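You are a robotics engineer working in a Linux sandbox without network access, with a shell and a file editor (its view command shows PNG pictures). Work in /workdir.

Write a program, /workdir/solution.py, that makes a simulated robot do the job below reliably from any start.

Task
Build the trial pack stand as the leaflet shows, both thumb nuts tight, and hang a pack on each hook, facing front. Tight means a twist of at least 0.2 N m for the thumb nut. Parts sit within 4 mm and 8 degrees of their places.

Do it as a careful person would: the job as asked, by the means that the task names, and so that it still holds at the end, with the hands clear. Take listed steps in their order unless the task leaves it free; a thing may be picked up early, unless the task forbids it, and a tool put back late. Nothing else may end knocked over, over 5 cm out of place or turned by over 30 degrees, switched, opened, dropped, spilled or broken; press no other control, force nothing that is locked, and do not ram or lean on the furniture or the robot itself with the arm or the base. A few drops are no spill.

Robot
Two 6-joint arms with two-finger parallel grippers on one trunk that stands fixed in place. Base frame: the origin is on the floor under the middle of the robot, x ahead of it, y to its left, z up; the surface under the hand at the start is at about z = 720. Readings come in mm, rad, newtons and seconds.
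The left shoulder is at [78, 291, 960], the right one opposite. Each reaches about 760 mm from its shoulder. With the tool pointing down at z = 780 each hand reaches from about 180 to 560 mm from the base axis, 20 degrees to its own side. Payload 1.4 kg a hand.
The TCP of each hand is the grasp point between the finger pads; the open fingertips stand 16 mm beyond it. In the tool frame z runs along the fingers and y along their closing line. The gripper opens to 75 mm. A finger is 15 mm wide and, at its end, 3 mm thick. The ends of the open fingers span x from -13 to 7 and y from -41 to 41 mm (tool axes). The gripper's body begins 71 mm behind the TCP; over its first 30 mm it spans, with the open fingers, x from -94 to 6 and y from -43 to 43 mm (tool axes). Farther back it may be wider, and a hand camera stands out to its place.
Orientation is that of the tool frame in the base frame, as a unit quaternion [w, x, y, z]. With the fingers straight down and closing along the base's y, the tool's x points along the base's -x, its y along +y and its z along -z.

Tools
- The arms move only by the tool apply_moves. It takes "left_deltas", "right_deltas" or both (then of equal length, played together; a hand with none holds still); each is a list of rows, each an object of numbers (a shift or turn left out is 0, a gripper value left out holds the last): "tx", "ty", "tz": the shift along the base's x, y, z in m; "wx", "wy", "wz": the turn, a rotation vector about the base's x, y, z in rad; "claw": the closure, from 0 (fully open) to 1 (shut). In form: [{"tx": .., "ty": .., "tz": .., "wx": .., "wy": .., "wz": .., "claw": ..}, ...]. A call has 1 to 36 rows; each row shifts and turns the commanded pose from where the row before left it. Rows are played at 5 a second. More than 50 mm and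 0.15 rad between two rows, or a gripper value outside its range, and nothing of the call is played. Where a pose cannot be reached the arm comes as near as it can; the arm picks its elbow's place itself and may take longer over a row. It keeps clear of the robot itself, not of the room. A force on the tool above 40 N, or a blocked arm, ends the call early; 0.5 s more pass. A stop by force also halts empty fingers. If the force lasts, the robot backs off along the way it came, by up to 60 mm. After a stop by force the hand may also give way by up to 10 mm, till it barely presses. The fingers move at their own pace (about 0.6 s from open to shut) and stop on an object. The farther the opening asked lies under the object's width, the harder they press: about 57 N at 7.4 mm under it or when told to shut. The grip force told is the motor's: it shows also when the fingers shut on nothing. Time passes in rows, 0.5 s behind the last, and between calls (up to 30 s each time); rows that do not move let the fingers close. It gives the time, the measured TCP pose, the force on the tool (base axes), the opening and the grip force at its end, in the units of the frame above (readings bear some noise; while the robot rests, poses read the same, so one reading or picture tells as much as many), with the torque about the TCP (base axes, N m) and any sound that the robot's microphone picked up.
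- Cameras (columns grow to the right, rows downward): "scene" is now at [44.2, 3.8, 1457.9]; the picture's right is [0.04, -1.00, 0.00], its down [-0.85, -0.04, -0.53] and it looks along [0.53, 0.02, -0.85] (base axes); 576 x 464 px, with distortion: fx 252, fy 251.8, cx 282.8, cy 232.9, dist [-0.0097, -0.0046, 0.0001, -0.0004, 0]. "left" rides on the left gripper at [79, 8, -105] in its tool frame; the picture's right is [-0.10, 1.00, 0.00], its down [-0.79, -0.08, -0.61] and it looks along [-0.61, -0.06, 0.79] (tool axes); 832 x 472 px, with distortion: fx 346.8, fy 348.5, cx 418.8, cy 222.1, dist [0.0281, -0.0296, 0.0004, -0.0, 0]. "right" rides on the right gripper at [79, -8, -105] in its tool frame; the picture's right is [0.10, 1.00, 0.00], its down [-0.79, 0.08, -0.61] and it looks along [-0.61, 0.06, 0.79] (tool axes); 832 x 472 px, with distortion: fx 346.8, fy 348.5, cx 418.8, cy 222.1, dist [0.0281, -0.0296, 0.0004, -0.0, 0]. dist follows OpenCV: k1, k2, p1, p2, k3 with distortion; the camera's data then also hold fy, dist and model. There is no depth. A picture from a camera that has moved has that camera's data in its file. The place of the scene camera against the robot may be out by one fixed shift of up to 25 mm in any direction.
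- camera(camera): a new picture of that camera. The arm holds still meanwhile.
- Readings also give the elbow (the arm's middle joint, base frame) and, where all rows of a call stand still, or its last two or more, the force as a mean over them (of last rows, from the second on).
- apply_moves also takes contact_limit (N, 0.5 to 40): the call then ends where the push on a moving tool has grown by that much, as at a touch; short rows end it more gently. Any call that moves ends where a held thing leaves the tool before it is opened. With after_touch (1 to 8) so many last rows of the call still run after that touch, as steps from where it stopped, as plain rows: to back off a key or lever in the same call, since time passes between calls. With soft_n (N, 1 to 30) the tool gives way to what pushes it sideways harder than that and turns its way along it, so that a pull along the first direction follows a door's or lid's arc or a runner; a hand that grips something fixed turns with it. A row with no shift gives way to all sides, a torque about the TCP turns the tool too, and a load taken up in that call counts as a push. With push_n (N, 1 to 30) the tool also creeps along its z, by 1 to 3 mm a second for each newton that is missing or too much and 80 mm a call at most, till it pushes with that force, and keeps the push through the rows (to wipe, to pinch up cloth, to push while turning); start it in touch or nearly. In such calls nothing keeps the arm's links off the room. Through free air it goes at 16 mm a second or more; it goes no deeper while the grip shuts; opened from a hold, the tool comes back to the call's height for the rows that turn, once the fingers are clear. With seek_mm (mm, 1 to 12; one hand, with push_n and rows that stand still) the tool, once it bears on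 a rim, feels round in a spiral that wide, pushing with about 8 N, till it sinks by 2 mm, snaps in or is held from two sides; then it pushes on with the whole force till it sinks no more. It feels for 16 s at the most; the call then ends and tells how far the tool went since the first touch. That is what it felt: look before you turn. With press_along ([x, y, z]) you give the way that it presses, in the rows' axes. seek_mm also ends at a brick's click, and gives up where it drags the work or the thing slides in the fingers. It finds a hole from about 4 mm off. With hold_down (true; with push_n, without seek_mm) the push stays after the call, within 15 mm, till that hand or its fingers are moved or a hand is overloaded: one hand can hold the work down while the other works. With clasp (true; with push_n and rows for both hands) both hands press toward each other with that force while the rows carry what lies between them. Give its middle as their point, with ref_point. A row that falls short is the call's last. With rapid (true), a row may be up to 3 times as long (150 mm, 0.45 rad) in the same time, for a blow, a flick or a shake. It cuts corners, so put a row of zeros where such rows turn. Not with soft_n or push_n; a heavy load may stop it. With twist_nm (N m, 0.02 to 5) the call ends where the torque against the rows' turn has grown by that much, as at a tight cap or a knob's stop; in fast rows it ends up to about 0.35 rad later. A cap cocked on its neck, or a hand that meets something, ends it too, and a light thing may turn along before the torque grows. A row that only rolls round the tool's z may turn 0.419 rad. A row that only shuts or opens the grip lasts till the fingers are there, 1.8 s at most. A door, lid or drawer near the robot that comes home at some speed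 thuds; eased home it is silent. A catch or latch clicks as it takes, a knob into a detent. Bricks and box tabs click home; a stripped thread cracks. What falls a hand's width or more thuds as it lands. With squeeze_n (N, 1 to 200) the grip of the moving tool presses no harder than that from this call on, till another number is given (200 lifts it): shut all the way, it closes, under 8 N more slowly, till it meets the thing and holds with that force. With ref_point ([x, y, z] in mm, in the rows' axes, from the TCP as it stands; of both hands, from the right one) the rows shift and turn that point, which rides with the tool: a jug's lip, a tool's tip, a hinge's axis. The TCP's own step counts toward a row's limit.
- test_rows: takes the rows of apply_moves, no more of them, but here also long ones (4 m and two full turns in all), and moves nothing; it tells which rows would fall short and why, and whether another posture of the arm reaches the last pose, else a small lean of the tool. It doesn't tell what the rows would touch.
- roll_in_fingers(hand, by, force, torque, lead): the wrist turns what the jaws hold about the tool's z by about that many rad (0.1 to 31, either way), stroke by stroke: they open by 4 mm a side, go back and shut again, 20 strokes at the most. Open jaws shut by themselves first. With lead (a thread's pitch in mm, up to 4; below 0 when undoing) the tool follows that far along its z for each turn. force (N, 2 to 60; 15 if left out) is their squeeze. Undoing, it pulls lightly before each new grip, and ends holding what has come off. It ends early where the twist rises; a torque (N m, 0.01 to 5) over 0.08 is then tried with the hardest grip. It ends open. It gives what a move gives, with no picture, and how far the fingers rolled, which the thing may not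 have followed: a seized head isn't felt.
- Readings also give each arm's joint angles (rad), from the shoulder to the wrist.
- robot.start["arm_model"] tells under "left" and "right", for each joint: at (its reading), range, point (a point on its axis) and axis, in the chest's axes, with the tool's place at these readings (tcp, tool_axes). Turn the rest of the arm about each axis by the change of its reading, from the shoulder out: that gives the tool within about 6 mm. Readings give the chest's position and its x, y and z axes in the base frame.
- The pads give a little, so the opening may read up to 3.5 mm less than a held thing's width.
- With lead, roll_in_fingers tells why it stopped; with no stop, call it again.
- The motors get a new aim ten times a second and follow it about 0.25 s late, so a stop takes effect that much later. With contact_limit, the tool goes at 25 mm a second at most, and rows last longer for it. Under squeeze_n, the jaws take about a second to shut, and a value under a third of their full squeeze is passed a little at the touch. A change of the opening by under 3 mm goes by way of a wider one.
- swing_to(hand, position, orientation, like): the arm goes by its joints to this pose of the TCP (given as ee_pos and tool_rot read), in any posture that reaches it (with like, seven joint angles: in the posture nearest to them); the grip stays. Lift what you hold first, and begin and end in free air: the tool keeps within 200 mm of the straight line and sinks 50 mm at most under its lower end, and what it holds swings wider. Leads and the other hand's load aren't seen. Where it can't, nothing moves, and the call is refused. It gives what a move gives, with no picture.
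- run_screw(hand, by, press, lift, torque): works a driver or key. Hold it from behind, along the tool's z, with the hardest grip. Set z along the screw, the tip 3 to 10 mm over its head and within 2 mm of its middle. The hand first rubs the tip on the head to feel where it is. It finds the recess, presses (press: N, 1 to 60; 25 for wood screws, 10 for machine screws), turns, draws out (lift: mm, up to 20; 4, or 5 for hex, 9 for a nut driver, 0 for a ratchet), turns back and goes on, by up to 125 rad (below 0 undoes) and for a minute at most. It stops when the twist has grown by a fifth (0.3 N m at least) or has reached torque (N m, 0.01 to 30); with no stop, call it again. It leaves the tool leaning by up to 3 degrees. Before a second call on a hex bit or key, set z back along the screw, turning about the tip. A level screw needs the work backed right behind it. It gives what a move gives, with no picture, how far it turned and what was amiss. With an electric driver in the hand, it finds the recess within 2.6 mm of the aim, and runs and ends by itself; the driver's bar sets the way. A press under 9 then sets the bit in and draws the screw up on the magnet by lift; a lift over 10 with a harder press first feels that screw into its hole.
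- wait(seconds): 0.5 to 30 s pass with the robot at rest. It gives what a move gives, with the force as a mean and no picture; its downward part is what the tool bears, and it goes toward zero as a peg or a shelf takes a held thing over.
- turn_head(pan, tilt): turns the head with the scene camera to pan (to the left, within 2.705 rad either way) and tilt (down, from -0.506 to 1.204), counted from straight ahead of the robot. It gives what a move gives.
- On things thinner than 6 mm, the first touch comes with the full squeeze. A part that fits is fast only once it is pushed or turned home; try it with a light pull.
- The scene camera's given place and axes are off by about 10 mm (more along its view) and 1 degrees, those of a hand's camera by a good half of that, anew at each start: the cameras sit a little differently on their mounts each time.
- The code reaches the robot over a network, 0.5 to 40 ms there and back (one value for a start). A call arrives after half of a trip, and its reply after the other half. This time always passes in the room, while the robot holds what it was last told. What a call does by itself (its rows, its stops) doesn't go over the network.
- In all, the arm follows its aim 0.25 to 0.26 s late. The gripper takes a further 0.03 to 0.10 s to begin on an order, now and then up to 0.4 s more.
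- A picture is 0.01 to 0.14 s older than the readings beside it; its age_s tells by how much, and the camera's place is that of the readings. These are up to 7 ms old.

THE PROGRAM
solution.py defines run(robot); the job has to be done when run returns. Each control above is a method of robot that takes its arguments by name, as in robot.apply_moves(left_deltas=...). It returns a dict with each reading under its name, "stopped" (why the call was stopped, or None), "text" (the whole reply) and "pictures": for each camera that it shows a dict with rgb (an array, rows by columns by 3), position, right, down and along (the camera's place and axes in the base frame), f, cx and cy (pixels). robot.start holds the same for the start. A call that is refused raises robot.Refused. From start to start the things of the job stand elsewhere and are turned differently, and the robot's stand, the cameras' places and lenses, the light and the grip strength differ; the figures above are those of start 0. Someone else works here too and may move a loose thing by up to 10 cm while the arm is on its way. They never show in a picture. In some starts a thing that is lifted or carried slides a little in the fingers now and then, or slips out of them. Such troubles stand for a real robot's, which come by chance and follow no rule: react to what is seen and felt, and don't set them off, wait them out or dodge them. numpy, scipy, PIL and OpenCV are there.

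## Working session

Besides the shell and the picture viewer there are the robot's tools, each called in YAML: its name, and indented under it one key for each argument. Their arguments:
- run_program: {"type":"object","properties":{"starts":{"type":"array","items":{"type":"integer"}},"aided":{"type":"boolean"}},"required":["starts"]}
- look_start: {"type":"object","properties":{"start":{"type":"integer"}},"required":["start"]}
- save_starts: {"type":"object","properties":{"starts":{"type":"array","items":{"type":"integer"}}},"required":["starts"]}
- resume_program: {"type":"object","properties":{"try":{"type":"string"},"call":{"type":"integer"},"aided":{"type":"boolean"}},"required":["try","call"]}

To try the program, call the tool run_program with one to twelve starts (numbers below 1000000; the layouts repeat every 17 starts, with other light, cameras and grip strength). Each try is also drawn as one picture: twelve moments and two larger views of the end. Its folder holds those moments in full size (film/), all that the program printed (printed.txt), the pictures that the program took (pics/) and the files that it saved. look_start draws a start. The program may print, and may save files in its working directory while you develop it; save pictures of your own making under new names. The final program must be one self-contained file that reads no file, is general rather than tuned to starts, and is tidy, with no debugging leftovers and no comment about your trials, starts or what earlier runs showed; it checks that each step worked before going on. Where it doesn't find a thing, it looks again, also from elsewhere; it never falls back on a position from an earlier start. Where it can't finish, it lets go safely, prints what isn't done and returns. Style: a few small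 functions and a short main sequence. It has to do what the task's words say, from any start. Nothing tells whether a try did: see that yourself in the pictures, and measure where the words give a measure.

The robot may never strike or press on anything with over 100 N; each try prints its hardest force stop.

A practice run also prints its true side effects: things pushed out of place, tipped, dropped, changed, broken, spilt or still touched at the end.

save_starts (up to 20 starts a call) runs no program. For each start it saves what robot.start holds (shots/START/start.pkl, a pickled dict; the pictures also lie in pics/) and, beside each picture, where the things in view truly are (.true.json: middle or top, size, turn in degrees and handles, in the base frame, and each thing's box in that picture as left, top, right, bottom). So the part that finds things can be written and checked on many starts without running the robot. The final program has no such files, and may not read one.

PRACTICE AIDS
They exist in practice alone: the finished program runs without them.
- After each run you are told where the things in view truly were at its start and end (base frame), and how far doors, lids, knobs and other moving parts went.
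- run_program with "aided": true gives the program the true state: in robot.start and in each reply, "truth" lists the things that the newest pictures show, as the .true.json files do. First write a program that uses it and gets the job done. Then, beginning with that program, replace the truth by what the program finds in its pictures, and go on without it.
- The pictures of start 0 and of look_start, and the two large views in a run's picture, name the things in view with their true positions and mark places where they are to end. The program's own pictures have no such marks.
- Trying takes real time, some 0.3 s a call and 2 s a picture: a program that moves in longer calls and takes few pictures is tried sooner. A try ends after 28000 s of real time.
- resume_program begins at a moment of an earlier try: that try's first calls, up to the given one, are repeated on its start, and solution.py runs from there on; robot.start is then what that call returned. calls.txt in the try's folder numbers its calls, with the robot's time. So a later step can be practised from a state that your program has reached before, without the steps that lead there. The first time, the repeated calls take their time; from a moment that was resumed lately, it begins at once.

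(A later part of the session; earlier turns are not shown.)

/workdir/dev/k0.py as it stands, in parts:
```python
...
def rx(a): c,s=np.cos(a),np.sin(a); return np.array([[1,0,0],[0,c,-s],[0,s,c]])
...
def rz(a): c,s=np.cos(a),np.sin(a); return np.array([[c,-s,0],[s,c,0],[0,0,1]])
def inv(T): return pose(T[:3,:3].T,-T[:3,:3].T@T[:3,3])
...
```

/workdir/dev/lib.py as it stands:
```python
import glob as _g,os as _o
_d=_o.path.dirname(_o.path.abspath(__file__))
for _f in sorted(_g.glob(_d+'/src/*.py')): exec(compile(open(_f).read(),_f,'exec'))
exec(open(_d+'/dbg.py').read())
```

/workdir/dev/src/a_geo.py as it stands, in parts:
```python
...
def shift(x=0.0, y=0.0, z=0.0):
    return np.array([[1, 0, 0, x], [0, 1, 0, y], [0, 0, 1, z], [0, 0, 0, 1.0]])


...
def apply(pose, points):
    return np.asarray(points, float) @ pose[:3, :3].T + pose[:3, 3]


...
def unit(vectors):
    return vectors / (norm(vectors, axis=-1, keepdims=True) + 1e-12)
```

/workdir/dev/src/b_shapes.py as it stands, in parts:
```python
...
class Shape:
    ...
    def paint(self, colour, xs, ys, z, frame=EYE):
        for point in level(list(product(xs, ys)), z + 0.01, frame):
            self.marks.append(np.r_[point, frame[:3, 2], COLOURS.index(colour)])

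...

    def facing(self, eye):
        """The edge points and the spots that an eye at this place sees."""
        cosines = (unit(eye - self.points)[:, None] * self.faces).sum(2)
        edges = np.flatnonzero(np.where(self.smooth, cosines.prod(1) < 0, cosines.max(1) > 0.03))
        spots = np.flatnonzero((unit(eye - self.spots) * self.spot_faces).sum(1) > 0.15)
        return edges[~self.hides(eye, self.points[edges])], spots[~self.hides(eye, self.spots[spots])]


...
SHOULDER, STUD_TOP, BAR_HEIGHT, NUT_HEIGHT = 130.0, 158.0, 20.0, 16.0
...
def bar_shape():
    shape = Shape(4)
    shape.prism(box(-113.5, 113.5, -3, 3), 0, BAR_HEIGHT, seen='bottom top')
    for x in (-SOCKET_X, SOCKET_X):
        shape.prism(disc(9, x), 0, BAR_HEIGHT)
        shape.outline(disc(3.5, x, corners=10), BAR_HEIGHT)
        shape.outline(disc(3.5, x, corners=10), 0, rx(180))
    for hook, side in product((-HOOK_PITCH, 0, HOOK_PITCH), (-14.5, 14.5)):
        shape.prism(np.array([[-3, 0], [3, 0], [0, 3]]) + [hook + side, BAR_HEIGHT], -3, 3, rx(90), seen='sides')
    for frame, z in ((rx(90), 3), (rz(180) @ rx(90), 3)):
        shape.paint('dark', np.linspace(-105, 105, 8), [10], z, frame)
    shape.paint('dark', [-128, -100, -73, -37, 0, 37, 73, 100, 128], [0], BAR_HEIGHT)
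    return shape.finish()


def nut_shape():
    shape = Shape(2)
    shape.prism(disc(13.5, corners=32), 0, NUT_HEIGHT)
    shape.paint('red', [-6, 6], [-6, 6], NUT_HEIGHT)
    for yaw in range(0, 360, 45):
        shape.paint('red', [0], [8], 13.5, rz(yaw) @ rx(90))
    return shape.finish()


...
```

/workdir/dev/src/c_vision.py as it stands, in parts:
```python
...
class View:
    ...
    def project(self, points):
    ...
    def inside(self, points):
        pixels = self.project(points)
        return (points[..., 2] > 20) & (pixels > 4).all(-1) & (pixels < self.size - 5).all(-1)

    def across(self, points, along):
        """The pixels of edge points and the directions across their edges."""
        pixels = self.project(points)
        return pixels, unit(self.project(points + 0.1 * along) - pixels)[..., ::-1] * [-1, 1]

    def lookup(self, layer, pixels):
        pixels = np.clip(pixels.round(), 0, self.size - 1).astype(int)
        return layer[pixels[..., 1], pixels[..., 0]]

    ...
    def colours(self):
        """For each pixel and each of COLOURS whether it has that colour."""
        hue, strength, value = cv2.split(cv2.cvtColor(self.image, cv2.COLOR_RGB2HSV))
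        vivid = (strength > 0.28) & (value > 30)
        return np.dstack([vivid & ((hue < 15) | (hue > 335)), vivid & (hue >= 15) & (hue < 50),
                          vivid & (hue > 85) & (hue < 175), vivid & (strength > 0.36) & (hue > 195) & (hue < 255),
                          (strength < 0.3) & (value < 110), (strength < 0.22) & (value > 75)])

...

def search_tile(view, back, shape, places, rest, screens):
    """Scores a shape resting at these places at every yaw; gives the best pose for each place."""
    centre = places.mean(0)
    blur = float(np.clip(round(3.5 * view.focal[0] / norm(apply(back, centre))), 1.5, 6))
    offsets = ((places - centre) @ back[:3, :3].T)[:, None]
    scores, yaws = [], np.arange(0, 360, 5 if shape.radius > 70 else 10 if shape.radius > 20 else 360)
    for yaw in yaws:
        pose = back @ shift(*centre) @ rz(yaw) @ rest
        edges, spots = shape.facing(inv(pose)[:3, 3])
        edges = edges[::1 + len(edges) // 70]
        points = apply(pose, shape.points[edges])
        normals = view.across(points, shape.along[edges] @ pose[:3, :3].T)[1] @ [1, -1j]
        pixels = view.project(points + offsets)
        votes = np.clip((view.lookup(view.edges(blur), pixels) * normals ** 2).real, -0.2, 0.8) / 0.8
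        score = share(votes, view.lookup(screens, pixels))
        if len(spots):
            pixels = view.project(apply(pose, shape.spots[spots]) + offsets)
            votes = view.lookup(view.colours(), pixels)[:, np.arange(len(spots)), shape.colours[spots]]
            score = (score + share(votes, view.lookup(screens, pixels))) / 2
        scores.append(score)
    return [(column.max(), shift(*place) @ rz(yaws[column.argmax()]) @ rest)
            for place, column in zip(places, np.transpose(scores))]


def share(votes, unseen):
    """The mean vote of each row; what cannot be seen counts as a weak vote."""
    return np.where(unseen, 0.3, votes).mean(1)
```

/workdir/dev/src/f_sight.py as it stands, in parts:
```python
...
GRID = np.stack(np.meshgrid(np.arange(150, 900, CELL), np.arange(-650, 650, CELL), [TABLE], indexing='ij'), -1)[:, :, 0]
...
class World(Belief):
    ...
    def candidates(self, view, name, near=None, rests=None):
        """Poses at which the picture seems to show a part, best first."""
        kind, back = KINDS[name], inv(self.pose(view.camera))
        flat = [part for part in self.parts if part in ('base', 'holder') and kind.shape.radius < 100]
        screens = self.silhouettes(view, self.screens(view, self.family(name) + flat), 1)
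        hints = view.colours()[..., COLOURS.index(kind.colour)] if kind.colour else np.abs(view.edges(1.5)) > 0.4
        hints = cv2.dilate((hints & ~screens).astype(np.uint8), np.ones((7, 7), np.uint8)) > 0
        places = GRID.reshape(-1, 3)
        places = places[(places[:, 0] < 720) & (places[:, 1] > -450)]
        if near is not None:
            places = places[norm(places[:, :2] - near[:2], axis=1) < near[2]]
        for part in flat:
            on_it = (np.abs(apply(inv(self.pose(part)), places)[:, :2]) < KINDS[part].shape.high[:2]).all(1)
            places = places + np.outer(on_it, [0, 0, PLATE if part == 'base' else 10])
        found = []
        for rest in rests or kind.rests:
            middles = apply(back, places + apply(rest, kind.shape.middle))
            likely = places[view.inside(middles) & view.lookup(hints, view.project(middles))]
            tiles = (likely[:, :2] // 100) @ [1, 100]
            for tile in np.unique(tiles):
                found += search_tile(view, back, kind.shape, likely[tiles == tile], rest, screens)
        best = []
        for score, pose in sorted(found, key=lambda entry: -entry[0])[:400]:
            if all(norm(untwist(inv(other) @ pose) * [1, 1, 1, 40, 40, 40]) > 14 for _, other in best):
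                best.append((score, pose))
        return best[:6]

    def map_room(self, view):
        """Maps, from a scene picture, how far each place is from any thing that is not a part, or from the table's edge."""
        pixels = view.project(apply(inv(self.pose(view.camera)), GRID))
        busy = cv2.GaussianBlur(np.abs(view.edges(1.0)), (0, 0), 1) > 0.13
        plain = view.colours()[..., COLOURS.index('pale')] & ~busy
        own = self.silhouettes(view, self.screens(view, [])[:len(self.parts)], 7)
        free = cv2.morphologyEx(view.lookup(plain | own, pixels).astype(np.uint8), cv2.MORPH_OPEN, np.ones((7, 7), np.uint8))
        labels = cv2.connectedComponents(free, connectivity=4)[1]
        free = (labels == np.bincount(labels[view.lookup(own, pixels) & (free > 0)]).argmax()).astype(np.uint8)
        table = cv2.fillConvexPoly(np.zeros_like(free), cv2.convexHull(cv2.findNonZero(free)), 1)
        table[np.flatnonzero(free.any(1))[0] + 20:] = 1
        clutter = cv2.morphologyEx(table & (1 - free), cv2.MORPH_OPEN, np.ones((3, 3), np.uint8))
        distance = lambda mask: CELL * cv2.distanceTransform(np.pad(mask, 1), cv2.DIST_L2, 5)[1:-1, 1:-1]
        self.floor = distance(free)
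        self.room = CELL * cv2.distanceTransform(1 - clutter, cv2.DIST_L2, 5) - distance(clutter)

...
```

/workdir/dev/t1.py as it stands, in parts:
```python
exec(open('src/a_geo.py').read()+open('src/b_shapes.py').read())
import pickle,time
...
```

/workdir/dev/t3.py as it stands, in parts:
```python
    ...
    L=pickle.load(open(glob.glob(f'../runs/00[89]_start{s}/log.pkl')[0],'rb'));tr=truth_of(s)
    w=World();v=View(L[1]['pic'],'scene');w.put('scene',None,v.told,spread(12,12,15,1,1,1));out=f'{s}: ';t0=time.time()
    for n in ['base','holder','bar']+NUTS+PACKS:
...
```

```bash
cd /workdir/dev/src; python - <<'E'
s=open('b_shapes.py').read()
s=s.replace('''    def facing(self, eye):
        """The edge points and the spots that an eye at this place sees."""
        cosines = (unit(eye - self.points)[:, None] * self.faces).sum(2)
        edges = np.flatnonzero(np.where(self.smooth, cosines.prod(1) < 0, cosines.max(1) > 0.03))
''','''    def facing(self, eye, most=1000):
        """The edge points and the spots that an eye at this place sees."""
        cosines = (unit(eye - self.points)[:, None] * self.faces).sum(2)
        edges = np.flatnonzero(np.where(self.smooth, cosines.prod(1) < 0, cosines.max(1) > 0.03))
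        edges = edges[::1 + len(edges) // most]
''')
s=s.replace('''    shape.paint('dark', [-128, -100, -73, -37, 0, 37, 73, 100, 128], [0], BAR_HEIGHT)
''','''    shape.paint('dark', [-128, -100, -73, -37, 0, 37, 73, 100, 128], [0], BAR_HEIGHT)
    shape.paint('pale', [-100, -50, 0, 50, 100], [-24, 24], 0)
    shape.paint('pale', [-148, 148], [0], 0)
''')
s=s.replace('''        shape.paint('red', [0], [8], 13.5, rz(yaw) @ rx(90))
''','''        shape.paint('red', [0], [8], 13.5, rz(yaw) @ rx(90))
        shape.paint('pale', [23], [0], 0, rz(yaw))
''')
open('b_shapes.py','w').write(s)
s=open('c_vision.py').read()
a=s.index('def search_tile')
s=s[:a]+'''def search_tile(view, back, shape, places, rest, screens):
    """Scores a shape resting at these places at every yaw; gives the best pose for each place."""
    centre = places.mean(0)
    blur = float(np.clip(round(3.5 * view.focal[0] / norm(apply(back, centre))), 1.5, 6))
    offsets = ((places - centre) @ back[:3, :3].T)[:, None]
    yaws = np.arange(0, 360, 5 if shape.radius > 70 else 10 if shape.radius > 25 else 360)
    scores = np.ones((len(yaws), len(places)))
    for yaw, score in zip(yaws, scores):
        pose = back @ shift(*centre) @ rz(yaw) @ rest
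        edges, spots = shape.facing(inv(pose)[:3, 3], 90)
        if len(spots):
            pixels = view.project(apply(pose, shape.spots[spots]) + offsets)
            votes = view.lookup(view.colours(), pixels)[:, np.arange(len(spots)), shape.colours[spots]]
            score *= share(votes, view.lookup(screens, pixels))
            score *= score > 0.5
        if score.any():
            points = apply(pose, shape.points[edges])
            normals = view.across(points, shape.along[edges] @ pose[:3, :3].T)[1] @ [1, -1j]
            pixels = view.project(points + offsets[score > 0])
            votes = np.clip((view.lookup(view.edges(blur), pixels) * normals ** 2).real, -0.2, 0.7) / 0.7
            score[score > 0] *= share(votes, view.lookup(screens, pixels))
    return [(column.max(), shift(*place) @ rz(yaws[column.argmax()]) @ rest)
            for place, column in zip(places, scores.T) if column.max() > 0.2]


def share(votes, unseen):
    """The mean vote of each row; what cannot be seen counts as a weak vote."""
    return np.where(unseen, 0.35, votes).mean(1)


'''
open('c_vision.py','w').write(s)
s=open('f_sight.py').read()
s=s.replace('''        places = GRID.reshape(-1, 3)
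        places = places[(places[:, 0] < 720) & (places[:, 1] > -450)]
''','''        places = GRID[self.table & (GRID[..., 0] < 720) & (GRID[..., 1] > -450)]
''')
s=s.replace('''            middles = apply(back, places + apply(rest, kind.shape.middle))
            likely = places[view.inside(middles) & view.lookup(hints, view.project(middles))]
''','''            middles = apply(back, places[:, None] + apply(rest, kind.shape.middle) * [[1], [1.8]])
            likely = places[(view.inside(middles) & view.lookup(hints, view.project(middles))).any(1)]
''')
s=s.replace('''        free = (labels == np.bincount(labels[view.lookup(own, pixels) & (free > 0)]).argmax()).astype(np.uint8)
        table = cv2.fillConvexPoly(np.zeros_like(free), cv2.convexHull(cv2.findNonZero(free)), 1)
''','''        free = (labels == np.bincount(labels[(GRID[..., 0] < 600) & (free > 0)]).argmax()).astype(np.uint8)
        table = cv2.fillConvexPoly(np.zeros_like(free), cv2.convexHull(cv2.findNonZero(free)), 1)
        self.table = cv2.dilate(table, np.ones((11, 11), np.uint8)) > 0
''')
open('f_sight.py','w').write(s)
E
cd ..; sed -i "s/out=f'{s}: ';t0=time.time()/out=f'{s}: ';t0=time.time();w.map_room(v)/" t3.py;  python t3.py 0 1 2 3 4 5 6 7 8 9 10 11 12 13 14 15 16
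```

```text
0: bas 0.55/0.30 f0.90 e17,-0|hol 0.61/0.00 f0.86 e19,-0|bar 0.58/0.42 f0.76 e15,-180|fir 0.83/0.72 f0.96 e16,0|sec 0.69/0.58 f0.92 e15,0|ora 0.57/0.42 f0.77 e15,-8|gre 0.44/0.32 f0.56 e14,-175|blu 0.62/0.00 f0.90 e16,179| 7.4
1: base NONE|holder NONE|bar 0.37/0.34 f0.48 e489,105|first nut NONE|second nut NONE|ora 0.53/0.30 f0.70 e8,-4|gre 0.60/0.00 f0.76 e8,5|blu 0.59/0.00 f0.81 e8,177| 4.3
2: base NONE|holder NONE|bar 0.45/0.40 f0.48 e343,179|fir 0.69/0.00 f0.92 e9,0|second nut NONE|ora 0.64/0.00 f0.78 e15,179|gre 0.55/0.23 f0.82 e11,-176|blu 0.59/0.25 f0.81 e13,3| 2.9
3: bas 0.65/0.30 f0.86 e12,-1|holder NONE|bar 0.38/0.31 f0.47 e54,-179|fir 0.77/0.74 f0.92 e14,0|sec 0.74/0.34 f0.93 e13,0|ora 0.66/0.27 f0.77 e10,-1|gre 0.61/0.00 f0.75 e13,6|blu 0.58/0.00 f0.79 e12,2| 3.4
4: base NONE|holder NONE|bar 0.44/0.35 f0.77 e40,0|fir 0.74/0.48 f0.93 e37,0|sec 0.49/0.31 f0.66 e187,0|ora 0.61/0.42 f0.80 e45,-175|gre 0.50/0.00 f0.78 e44,-175|blu 0.61/0.00 f0.78 e42,-171| 4.7
5: bas 0.46/0.31 f0.80 e30,-0|hol 0.67/0.00 f0.83 e31,-0|bar 0.57/0.45 f0.79 e29,-1|fir 0.88/0.72 f0.95 e29,0|sec 0.74/0.44 f0.95 e29,0|ora 0.54/0.36 f0.64 e31,178|gre 0.51/0.00 f0.73 e28,2|blu 0.61/0.00 f0.79 e31,7| 7.3
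6: bas 0.59/0.30 f0.87 e38,1|holder NONE|bar 0.57/0.44 f0.75 e35,0|fir 0.77/0.29 f0.93 e33,0|sec 0.29/0.21 f0.77 e237,0|ora 0.52/0.00 f0.75 e36,-1|gre 0.59/0.00 f0.79 e35,-180|blu 0.55/0.00 f0.75 e37,-180| 4.7
7: bas 0.31/0.24 f0.87 e21,0|holder NONE|bar 0.48/0.39 f0.72 e18,1|fir 0.27/0.00 f0.81 e276,0|second nut NONE|ora 0.61/0.31 f0.76 e18,-3|gre 0.45/0.00 f0.82 e18,-178|blu 0.63/0.00 f0.77 e20,-178| 3.4
8: bas 0.57/0.31 f0.88 e4,1|holder NONE|bar 0.41/0.38 f0.63 e446,-90|fir 0.54/0.25 f0.91 e4,0|sec 0.25/0.00 f0.75 e164,0|ora 0.55/0.00 f0.68 e6,174|gre 0.27/0.00 f0.28 e9,160|blu 0.57/0.00 f0.68 e5,178| 3.6
9: bas 0.60/0.33 f0.86 e13,-1|holder NONE|bar 0.43/0.37 f0.66 e17,177|fir 0.83/0.80 f0.90 e13,0|sec 0.73/0.42 f0.92 e9,0|ora 0.60/0.00 f0.79 e10,176|gre 0.58/0.00 f0.63 e8,178|blu 0.54/0.00 f0.78 e5,-2| 4.2
10: bas 0.49/0.31 f0.77 e27,-0|holder NONE|bar 0.42/0.36 f0.57 e23,-1|fir 0.75/0.29 f0.93 e24,0|sec 0.29/0.00 f0.78 e159,0|ora 0.60/0.23 f0.77 e27,-180|green pack NONE|blu 0.59/0.00 f0.74 e30,177| 5.0
11: bas 0.27/0.00 f0.52 e61,-1|holder NONE|bar 0.35/0.30 f0.47 e27,180|fir 0.67/0.00 f0.92 e9,0|second nut NONE|ora 0.62/0.24 f0.73 e10,-176|gre 0.46/0.00 f0.61 e6,175|blu 0.61/0.00 f0.81 e11,-0| 5.3
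12: bas 0.60/0.33 f0.88 e34,-1|holder NONE|bar 0.38/0.36 f0.32 e304,-6|fir 0.77/0.34 f0.94 e28,0|sec 0.33/0.00 f0.74 e126,0|ora 0.55/0.24 f0.71 e23,-3|gre 0.64/0.00 f0.78 e27,-175|blu 0.52/0.00 f0.79 e26,180| 4.9
13: base NONE|hol 0.60/0.00 f0.89 e16,-0|bar 0.27/0.21 f0.41 e88,-178|fir 0.74/0.67 f0.93 e15,0|sec 0.78/0.31 f0.91 e15,0|ora 0.43/0.38 f0.57 e532,-108|gre 0.28/0.00 f0.35 e683,144|blue pack NONE| 4.5
14: bas 0.57/0.31 f0.79 e20,-0|hol 0.69/0.00 f0.85 e16,1|bar 0.63/0.42 f0.72 e16,-180|fir 0.80/0.76 f0.94 e16,0|sec 0.78/0.35 f0.94 e16,0|ora 0.53/0.47 f0.61 e15,2|gre 0.59/0.23 f0.79 e17,176|blu 0.60/0.00 f0.87 e17,178| 10.5
15: base NONE|holder NONE|bar 0.44/0.44 f0.35 e351,178|fir 0.74/0.67 f0.94 e24,0|sec 0.72/0.21 f0.94 e25,0|ora 0.64/0.00 f0.68 e21,180|gre 0.44/0.00 f0.62 e22,179|blu 0.56/0.00 f0.88 e21,174| 3.2
16: base NONE|holder NONE|bar 0.33/0.29 f0.58 e62,179|fir 0.65/0.00 f0.88 e8,0|second nut NONE|ora 0.62/0.26 f0.58 e16,-9|gre 0.43/0.00 f0.38 e20,-176|blu 0.61/0.00 f0.74 e23,-171| 3.2
```

View /tmp/b.png

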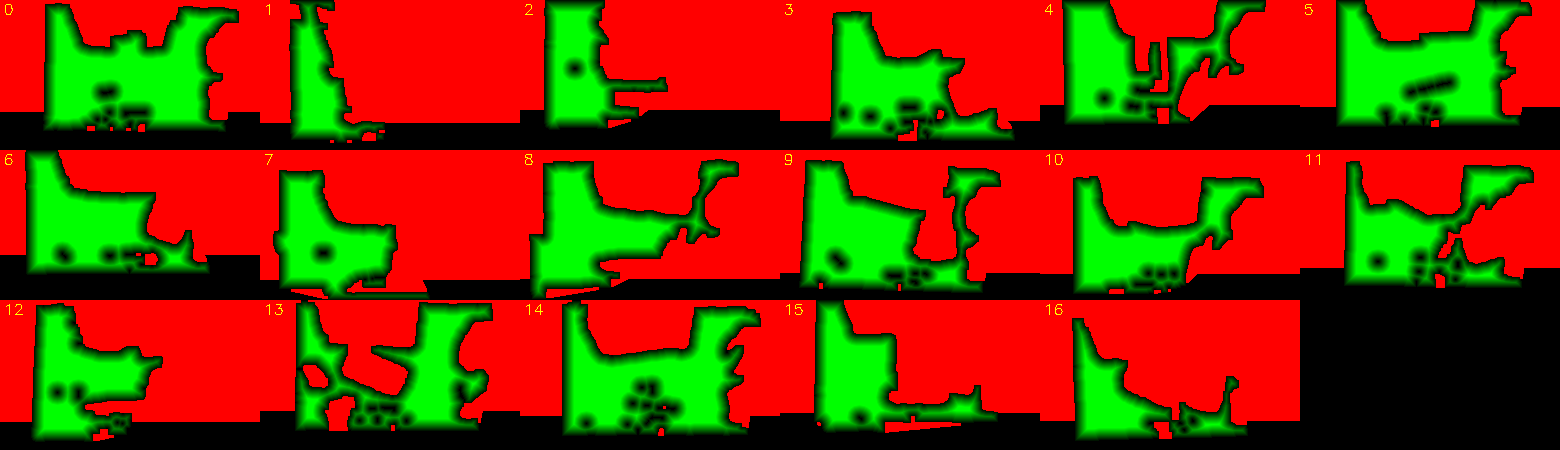

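```bash
cd /workdir; ls; ls dev dev/src; wc -l dev/src/*.py; cat dev/src/a_geo.py dev/src/b_shapes.py
```

```text
dev
pics
runs
shots
solution.py
start0
dev:
dbg.py
g1.pkl
g1.py
g2.py
g3.pkl
g3.py
g4.py
g5.py
g6.py
g7.py
geo.py
head0.py
k0.py
lay.py
lib.py
mont.py
shapes0.py
src
t1.py
t2.py
t3.py
v0.py
x1.py

dev/src:
a_geo.py
b_shapes.py
c_vision.py
d_belief.py
e_parts.py
f_sight.py
   93 dev/src/a_geo.py
  231 dev/src/b_shapes.py
  181 dev/src/c_vision.py
  149 dev/src/d_belief.py
   70 dev/src/e_parts.py
  111 dev/src/f_sight.py
  835 total
"""Builds the trial pack stand and hangs the three packs on it.

Every part has a wire model. The models are matched to the edges in the pictures, and one Kalman
filter keeps the places of the parts together with the errors of the arms and the cameras.
Lengths are in mm; poses are 4 x 4 matrices. A part's x runs to the right as seen from its front,
its y to its rear and its z up.
"""
from functools import lru_cache
from itertools import product

import cv2
import numpy as np
from numpy.linalg import inv, norm, solve
from scipy.spatial import ConvexHull

DEG = np.pi / 180
TABLE = 720.0
SIDE = {'left': 1, 'right': -1}
EYE = np.eye(4)
DOWN = np.diag([-1.0, 1, -1, 1])


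class Setback(Exception):
    """A step did not work out; it may be tried again."""


# ---------------------------------------------------------------- poses

def shift(x=0.0, y=0.0, z=0.0):
    return np.array([[1, 0, 0, x], [0, 1, 0, y], [0, 0, 1, z], [0, 0, 0, 1.0]])


def turn(axis, degrees):
    i, j = (axis + 1) % 3, (axis + 2) % 3
    pose = np.eye(4)
    pose[i, i] = pose[j, j] = np.cos(degrees * DEG)
    pose[j, i] = np.sin(degrees * DEG)
    pose[i, j] = -pose[j, i]
    return pose


def rx(degrees):
    return turn(0, degrees)


def ry(degrees):
    return turn(1, degrees)


def rz(degrees):
    return turn(2, degrees)


def apply(pose, points):
    return np.asarray(points, float) @ pose[:3, :3].T + pose[:3, 3]


def twist(step):
    """The pose for a shift and a rotation vector."""
    pose = shift(*step[:3])
    pose[:3, :3] = cv2.Rodrigues(np.array(step[3:], float))[0]
    return pose


def untwist(pose):
    return np.r_[pose[:3, 3], cv2.Rodrigues(pose[:3, :3].copy())[0].ravel()]


def between(start, end):
    """The shift and the turn from one pose to another, in the base's axes."""
    return np.r_[end[:3, 3] - start[:3, 3], untwist(end @ inv(start))[3:]]


def stepped(pose, step):
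    return shift(*(pose[:3, 3] + step[:3])) @ twist(np.r_[0, 0, 0, step[3:]]) @ shift(*-pose[:3, 3]) @ pose


def adjoint(pose):
    rot, out = pose[:3, :3], np.zeros((6, 6))
    out[:3, :3] = out[3:, 3:] = rot
    out[:3, 3:] = np.cross(pose[:3, 3], rot.T).T
    return out


def spread(x, y, z, about_x, about_y, about_z):
    """A covariance from deviations in mm and degrees."""
    return np.diag([x, y, z, about_x * DEG, about_y * DEG, about_z * DEG]) ** 2


def unit(vectors):
    return vectors / (norm(vectors, axis=-1, keepdims=True) + 1e-12)


# ---------------------------------------------------------------- models

def box(x0, x1, y0, y1):
    return np.array([[x0, y0], [x1, y0], [x1, y1], [x0, y1]], float)


def square(half, x=0, y=0):
    return box(x - half, x + half, y - half, y + half)


def disc(radius, x=0, y=0, corners=20):
    angles = np.arange(corners) * 2 * np.pi / corners
    return np.c_[x + radius * np.cos(angles), y + radius * np.sin(angles)]


def level(outline, z, frame=EYE):
    return apply(frame, np.c_[outline, np.full(len(outline), z)])


class Shape:
    """Convex solids, the edges that a camera sees on them and spots of known colour."""

    def __init__(self, spacing):
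        self.spacing, self.solids, self.hulls, self.rims, self.lines, self.marks = spacing, [], [], [], [], []

    def edge(self, start, end, face, other_face, seen=True, smooth=False):
        length = norm(end - start)
        count = max(1, int(length / self.spacing + 0.6))
        self.rims += list(np.linspace(start, end, 2 + int(length / max(7, self.spacing))))
        for t in (np.arange(count) + 0.5) / count if seen else ():
            self.lines.append(np.r_[start + t * (end - start), (end - start) / length, face, other_face, smooth])

    def outline(self, outline, z, frame=EYE):
        points = level(outline, z + 0.01, frame)
        for start, end in zip(points, np.roll(points, -1, 0)):
            self.edge(start, end, frame[:3, 2], frame[:3, 2])

    def prism(self, outline, z0, z1, frame=EYE, top=None, seen='bottom top sides'):
        low, high = level(outline, z0, frame), level(outline if top is None else top, z1, frame)
        self.solids.append(np.unique(ConvexHull(np.r_[low, high]).equations.round(5), axis=0))
        self.hulls.append(np.linspace(low, high, 5).reshape(-1, 3))
        faces, up = unit(np.cross(np.roll(low, -1, 0) - low, high - low)), frame[:3, 2]
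        for i in range(len(low)):
            self.edge(low[i - 1], low[i], faces[i - 1], -up, 'bottom' in seen)
            self.edge(high[i - 1], high[i], faces[i - 1], up, 'top' in seen)
            self.edge(low[i], high[i], faces[i - 1], faces[i], 'sides' in seen, faces[i - 1] @ faces[i] > 0.8)

    def paint(self, colour, xs, ys, z, frame=EYE):
        for point in level(list(product(xs, ys)), z + 0.01, frame):
            self.marks.append(np.r_[point, frame[:3, 2], COLOURS.index(colour)])

    def finish(self):
        lines, marks = np.reshape(self.lines, (-1, 13)), np.reshape(self.marks, (-1, 7))
        self.points, self.along, self.faces = lines[:, :3], lines[:, 3:6], lines[:, 6:12].reshape(-1, 2, 3)
        self.smooth = lines[:, 12] > 0
        self.spots, self.spot_faces, self.colours = marks[:, :3], marks[:, 3:6], marks[:, 6].astype(int)
        self.planes = np.vstack(self.solids)
        self.firsts = np.cumsum([0] + [len(solid) for solid in self.solids[:-1]])
        rims = np.array(self.rims)
        self.dots = rims[np.unique((rims / 2.5).round(), axis=0, return_index=True)[1]]
        self.corners = rims[ConvexHull(rims).vertices]
        self.low, self.high = rims.min(0), rims.max(0)
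        self.middle = (self.low + self.high) / 2
        self.radius = norm(rims - self.middle, axis=1).max()
        return self

    def distance(self, points, limit):
        """How near the nearest point comes, up to a limit."""
        points = points[((points > self.low - limit) & (points < self.high + limit)).all(1)]
        if not len(points):
            return limit
        heights = self.planes[:, :3] @ points.T + self.planes[:, 3:]
        return min(limit, np.maximum.reduceat(heights, self.firsts).min())

    def hides(self, eye, points, grown=-0.2):
        height = self.planes[:, :3] @ eye + self.planes[:, 3] - grown
        rate = (points - eye) @ self.planes[:, :3].T + 1e-9
        enter = np.maximum.reduceat(np.where(rate < 0, -height / rate, 0), self.firsts, 1)
        leave = np.minimum.reduceat(np.where(rate > 0, -height / rate, 1), self.firsts, 1)
        return (np.maximum(enter, 0) < np.minimum(leave, 1)).any(1)

    def facing(self, eye, most=1000):
        """The edge points and the spots that an eye at this place sees."""
        cosines = (unit(eye - self.points)[:, None] * self.faces).sum(2)
        edges = np.flatnonzero(np.where(self.smooth, cosines.prod(1) < 0, cosines.max(1) > 0.03))
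        edges = edges[::1 + len(edges) // most]
        spots = np.flatnonzero((unit(eye - self.spots) * self.spot_faces).sum(1) > 0.15)
        return edges[~self.hides(eye, self.points[edges])], spots[~self.hides(eye, self.spots[spots])]


def gap(shape, pose, other, other_pose, limit=30.0):
    """The clearance between two shapes, up to a limit."""
    offset = inv(other_pose) @ pose
    if norm(apply(offset, shape.middle) - other.middle) > shape.radius + other.radius + limit:
        return limit
    limit = other.distance(apply(offset, shape.dots), limit)
    return shape.distance(apply(inv(offset), other.dots), limit) if limit > 0 else limit


COLOURS = ['red', 'orange', 'green', 'blue', 'dark', 'pale']
SOCKET_X, SOCKET_Y, PLATE, SOCKET_TOP = 122.0, 30.0, 5.0, 35.0
SHOULDER, STUD_TOP, BAR_HEIGHT, NUT_HEIGHT = 130.0, 158.0, 20.0, 16.0
HOOK_PITCH, ROD_Z, ROD_TIP, HOLE_TOP = 73.0, -14.0, np.array([0, -62.3, -8.5]), 88.0


def base_shape():
    shape = Shape(6)
    shape.prism(box(-140, 140, -60, 60), 0, PLATE)
    shape.outline(box(-100, 100, -55.1, -28.8), PLATE + 0.3)
    shape.paint('red', np.linspace(-90, 90, 10), [-48, -36], PLATE)
    shape.paint('dark', np.linspace(-125, 125, 9), [-10, 48], PLATE)
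    shape.spacing = 3
    for x in (-SOCKET_X, SOCKET_X):
        shape.prism(square(10.6, x, SOCKET_Y), PLATE, SOCKET_TOP)
        shape.outline(square(7.4, x, SOCKET_Y), SOCKET_TOP)
    return shape.finish()


def holder_shape():
    shape = Shape(6)
    shape.prism(box(-75, 75, -85, 85), 0, 10)
    shape.prism(box(-72, 72, -8, -2), 10, 45)
    for x in (-40, 40):
        shape.prism(square(14, x, 60), 10, 28)
    shape.paint('orange', [-66, -26, 26, 66], [-76, -45, 30, 76], 10)
    shape.paint('pale', [-88, 88], [-60, 0, 60], 0)
    shape.paint('pale', [-50, 0, 50], [-98, 110], 0)
    return shape.finish()


def post_shape():
    shape = Shape(3.5)
    shape.prism(square(7), 0, SHOULDER)
    shape.prism(disc(3, corners=12), SHOULDER, STUD_TOP, seen='top sides')
    return shape.finish()


def bar_shape():
    shape = Shape(4)
    shape.prism(box(-113.5, 113.5, -3, 3), 0, BAR_HEIGHT, seen='bottom top')
    for x in (-SOCKET_X, SOCKET_X):
        shape.prism(disc(9, x), 0, BAR_HEIGHT)
        shape.outline(disc(3.5, x, corners=10), BAR_HEIGHT)
        shape.outline(disc(3.5, x, corners=10), 0, rx(180))
    for hook, side in product((-HOOK_PITCH, 0, HOOK_PITCH), (-14.5, 14.5)):
        shape.prism(np.array([[-3, 0], [3, 0], [0, 3]]) + [hook + side, BAR_HEIGHT], -3, 3, rx(90), seen='sides')
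    for frame, z in ((rx(90), 3), (rz(180) @ rx(90), 3)):
        shape.paint('dark', np.linspace(-105, 105, 8), [10], z, frame)
    shape.paint('dark', [-128, -100, -73, -37, 0, 37, 73, 100, 128], [0], BAR_HEIGHT)
    shape.paint('pale', [-100, -50, 0, 50, 100], [-24, 24], 0)
    shape.paint('pale', [-148, 148], [0], 0)
    return shape.finish()


def nut_shape():
    shape = Shape(2)
    shape.prism(disc(13.5, corners=32), 0, NUT_HEIGHT)
    shape.paint('red', [-6, 6], [-6, 6], NUT_HEIGHT)
    for yaw in range(0, 360, 45):
        shape.paint('red', [0], [8], 13.5, rz(yaw) @ rx(90))
        shape.paint('pale', [23], [0], 0, rz(yaw))
    return shape.finish()


def hook_shape():
    """The origin lies on the top of the bar that the hook hangs on."""
    shape = Shape(2)
    shape.prism(box(-10, 10, -6.3, -3.3), -22, 3, seen='bottom sides')
    shape.prism(box(-10, 10, 3.3, 6.3), -12, 3, seen='sides')
    shape.prism(box(-10, 10, -6.3, 6.3), 0, 3, seen='top')
    shape.prism(disc(2.2, 0, ROD_Z, 12), 6.3, 52.5, rx(90), seen='sides')
    shape.prism(disc(2.2, corners=12), 0, 11.3, shift(0, -52.5, ROD_Z) @ rx(60.7), seen='top sides')
    return shape.finish()


def pack_shape(colour):
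    shape = Shape(3.5)
    shape.prism(box(-24, 24, -10, 10), 0, 66)
    shape.prism(np.array([[-24, 66], [24, 66], [24, 91], [21, 94], [-21, 94], [-24, 91]]), -1, 1, rx(90))
    shape.outline(box(-21.2, 21.2, 15.8, 56.7), 10, rx(90))
    shape.paint(colour, [-14, 0, 14], [10], 10, rx(90))
    for side in (EYE, rz(180)):
        shape.outline(np.array([[-12, 74.4], [12, 74.4], [0, HOLE_TOP]]), 1, side @ rx(90))
        shape.paint(colour, [-17, 17], [72, 86], 1, side @ rx(90))
        shape.paint(colour, [0], [12, 33, 54], 24, side @ rz(90) @ rx(90))
        shape.paint(colour, [-14, 14], [6], 66, side)
        shape.paint('pale', [-14, 14], [45], 10, side @ rx(90))
    return shape.finish()


@lru_cache(None)
def gripper_shape(opening, with_arm=True):
    """Fingers, palm and, with_arm, the motors and the camera; in the tool's frame."""
    shape = Shape(22)
    for side in (-1, 1):
        slices = [(z, box(back, 7, *sorted([side * opening / 2, side * (opening / 2 + thick)])))
                  for z, back, thick in ((-57, -92, 26), (-33, -49, 16), (-12, -29, 7.5), (16, -5, 3))]
        for (z0, wide), (z1, narrow) in zip(slices, slices[1:]):
            shape.prism(wide, z0, z1, top=narrow, seen='')
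    shape.prism(box(-94, 8, -opening / 2 - 26, opening / 2 + 26), -68, -57, seen='')
    shape.prism(box(-94, 8, -45, 45), -101, -57, seen='')
    if with_arm:
        shape.prism(disc(34, -44, corners=8), -135, -101, seen='')
        shape.prism(disc(74, -44, corners=8), -200, -135, seen='')
        shape.prism(disc(50, -44, corners=8), -275, -200, seen='')
        shape.prism(box(-10, 98, -20, 20), -124, -86, seen='')
    return shape.finish()


@lru_cache(None)
def fingers_shape(opening):
    """The outlines of the fingers as the hand's camera sees them."""
    shape = Shape(2.5)
    shape.prism(square(1), -500, -499, seen='')
    front = np.array([1.0, 0, 0])
    outer = [[6, 2.57, 14], [6, 5.08, 0], [6, 7.7, -14], [6, 10.28, -20], [6, 16.55, -35], [6, 21.2, -46]]
    inner = [[-5.76, 0.09, 14], [-12.07, -0.03, 6], [-18.83, 0, -2], [-31.18, 0.9, -15], [-44.36, 1.8, -30]]
    for side, line in product((-1, 1), (outer, inner)):
        line = (np.array(line) + [0, opening / 2, 0]) * [1, side, 1]
        for start, end in zip(line, line[1:]):
            shape.edge(start, end, front, front)
    return shape.finish()


def deck_shape():
    """The plate that the arms stand on, with the distance that the robot keeps from it."""
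    shape = Shape(15)
    shape.prism(box(0, 169, -520, 520), 700, 847, seen='')
    return shape.finish()
```

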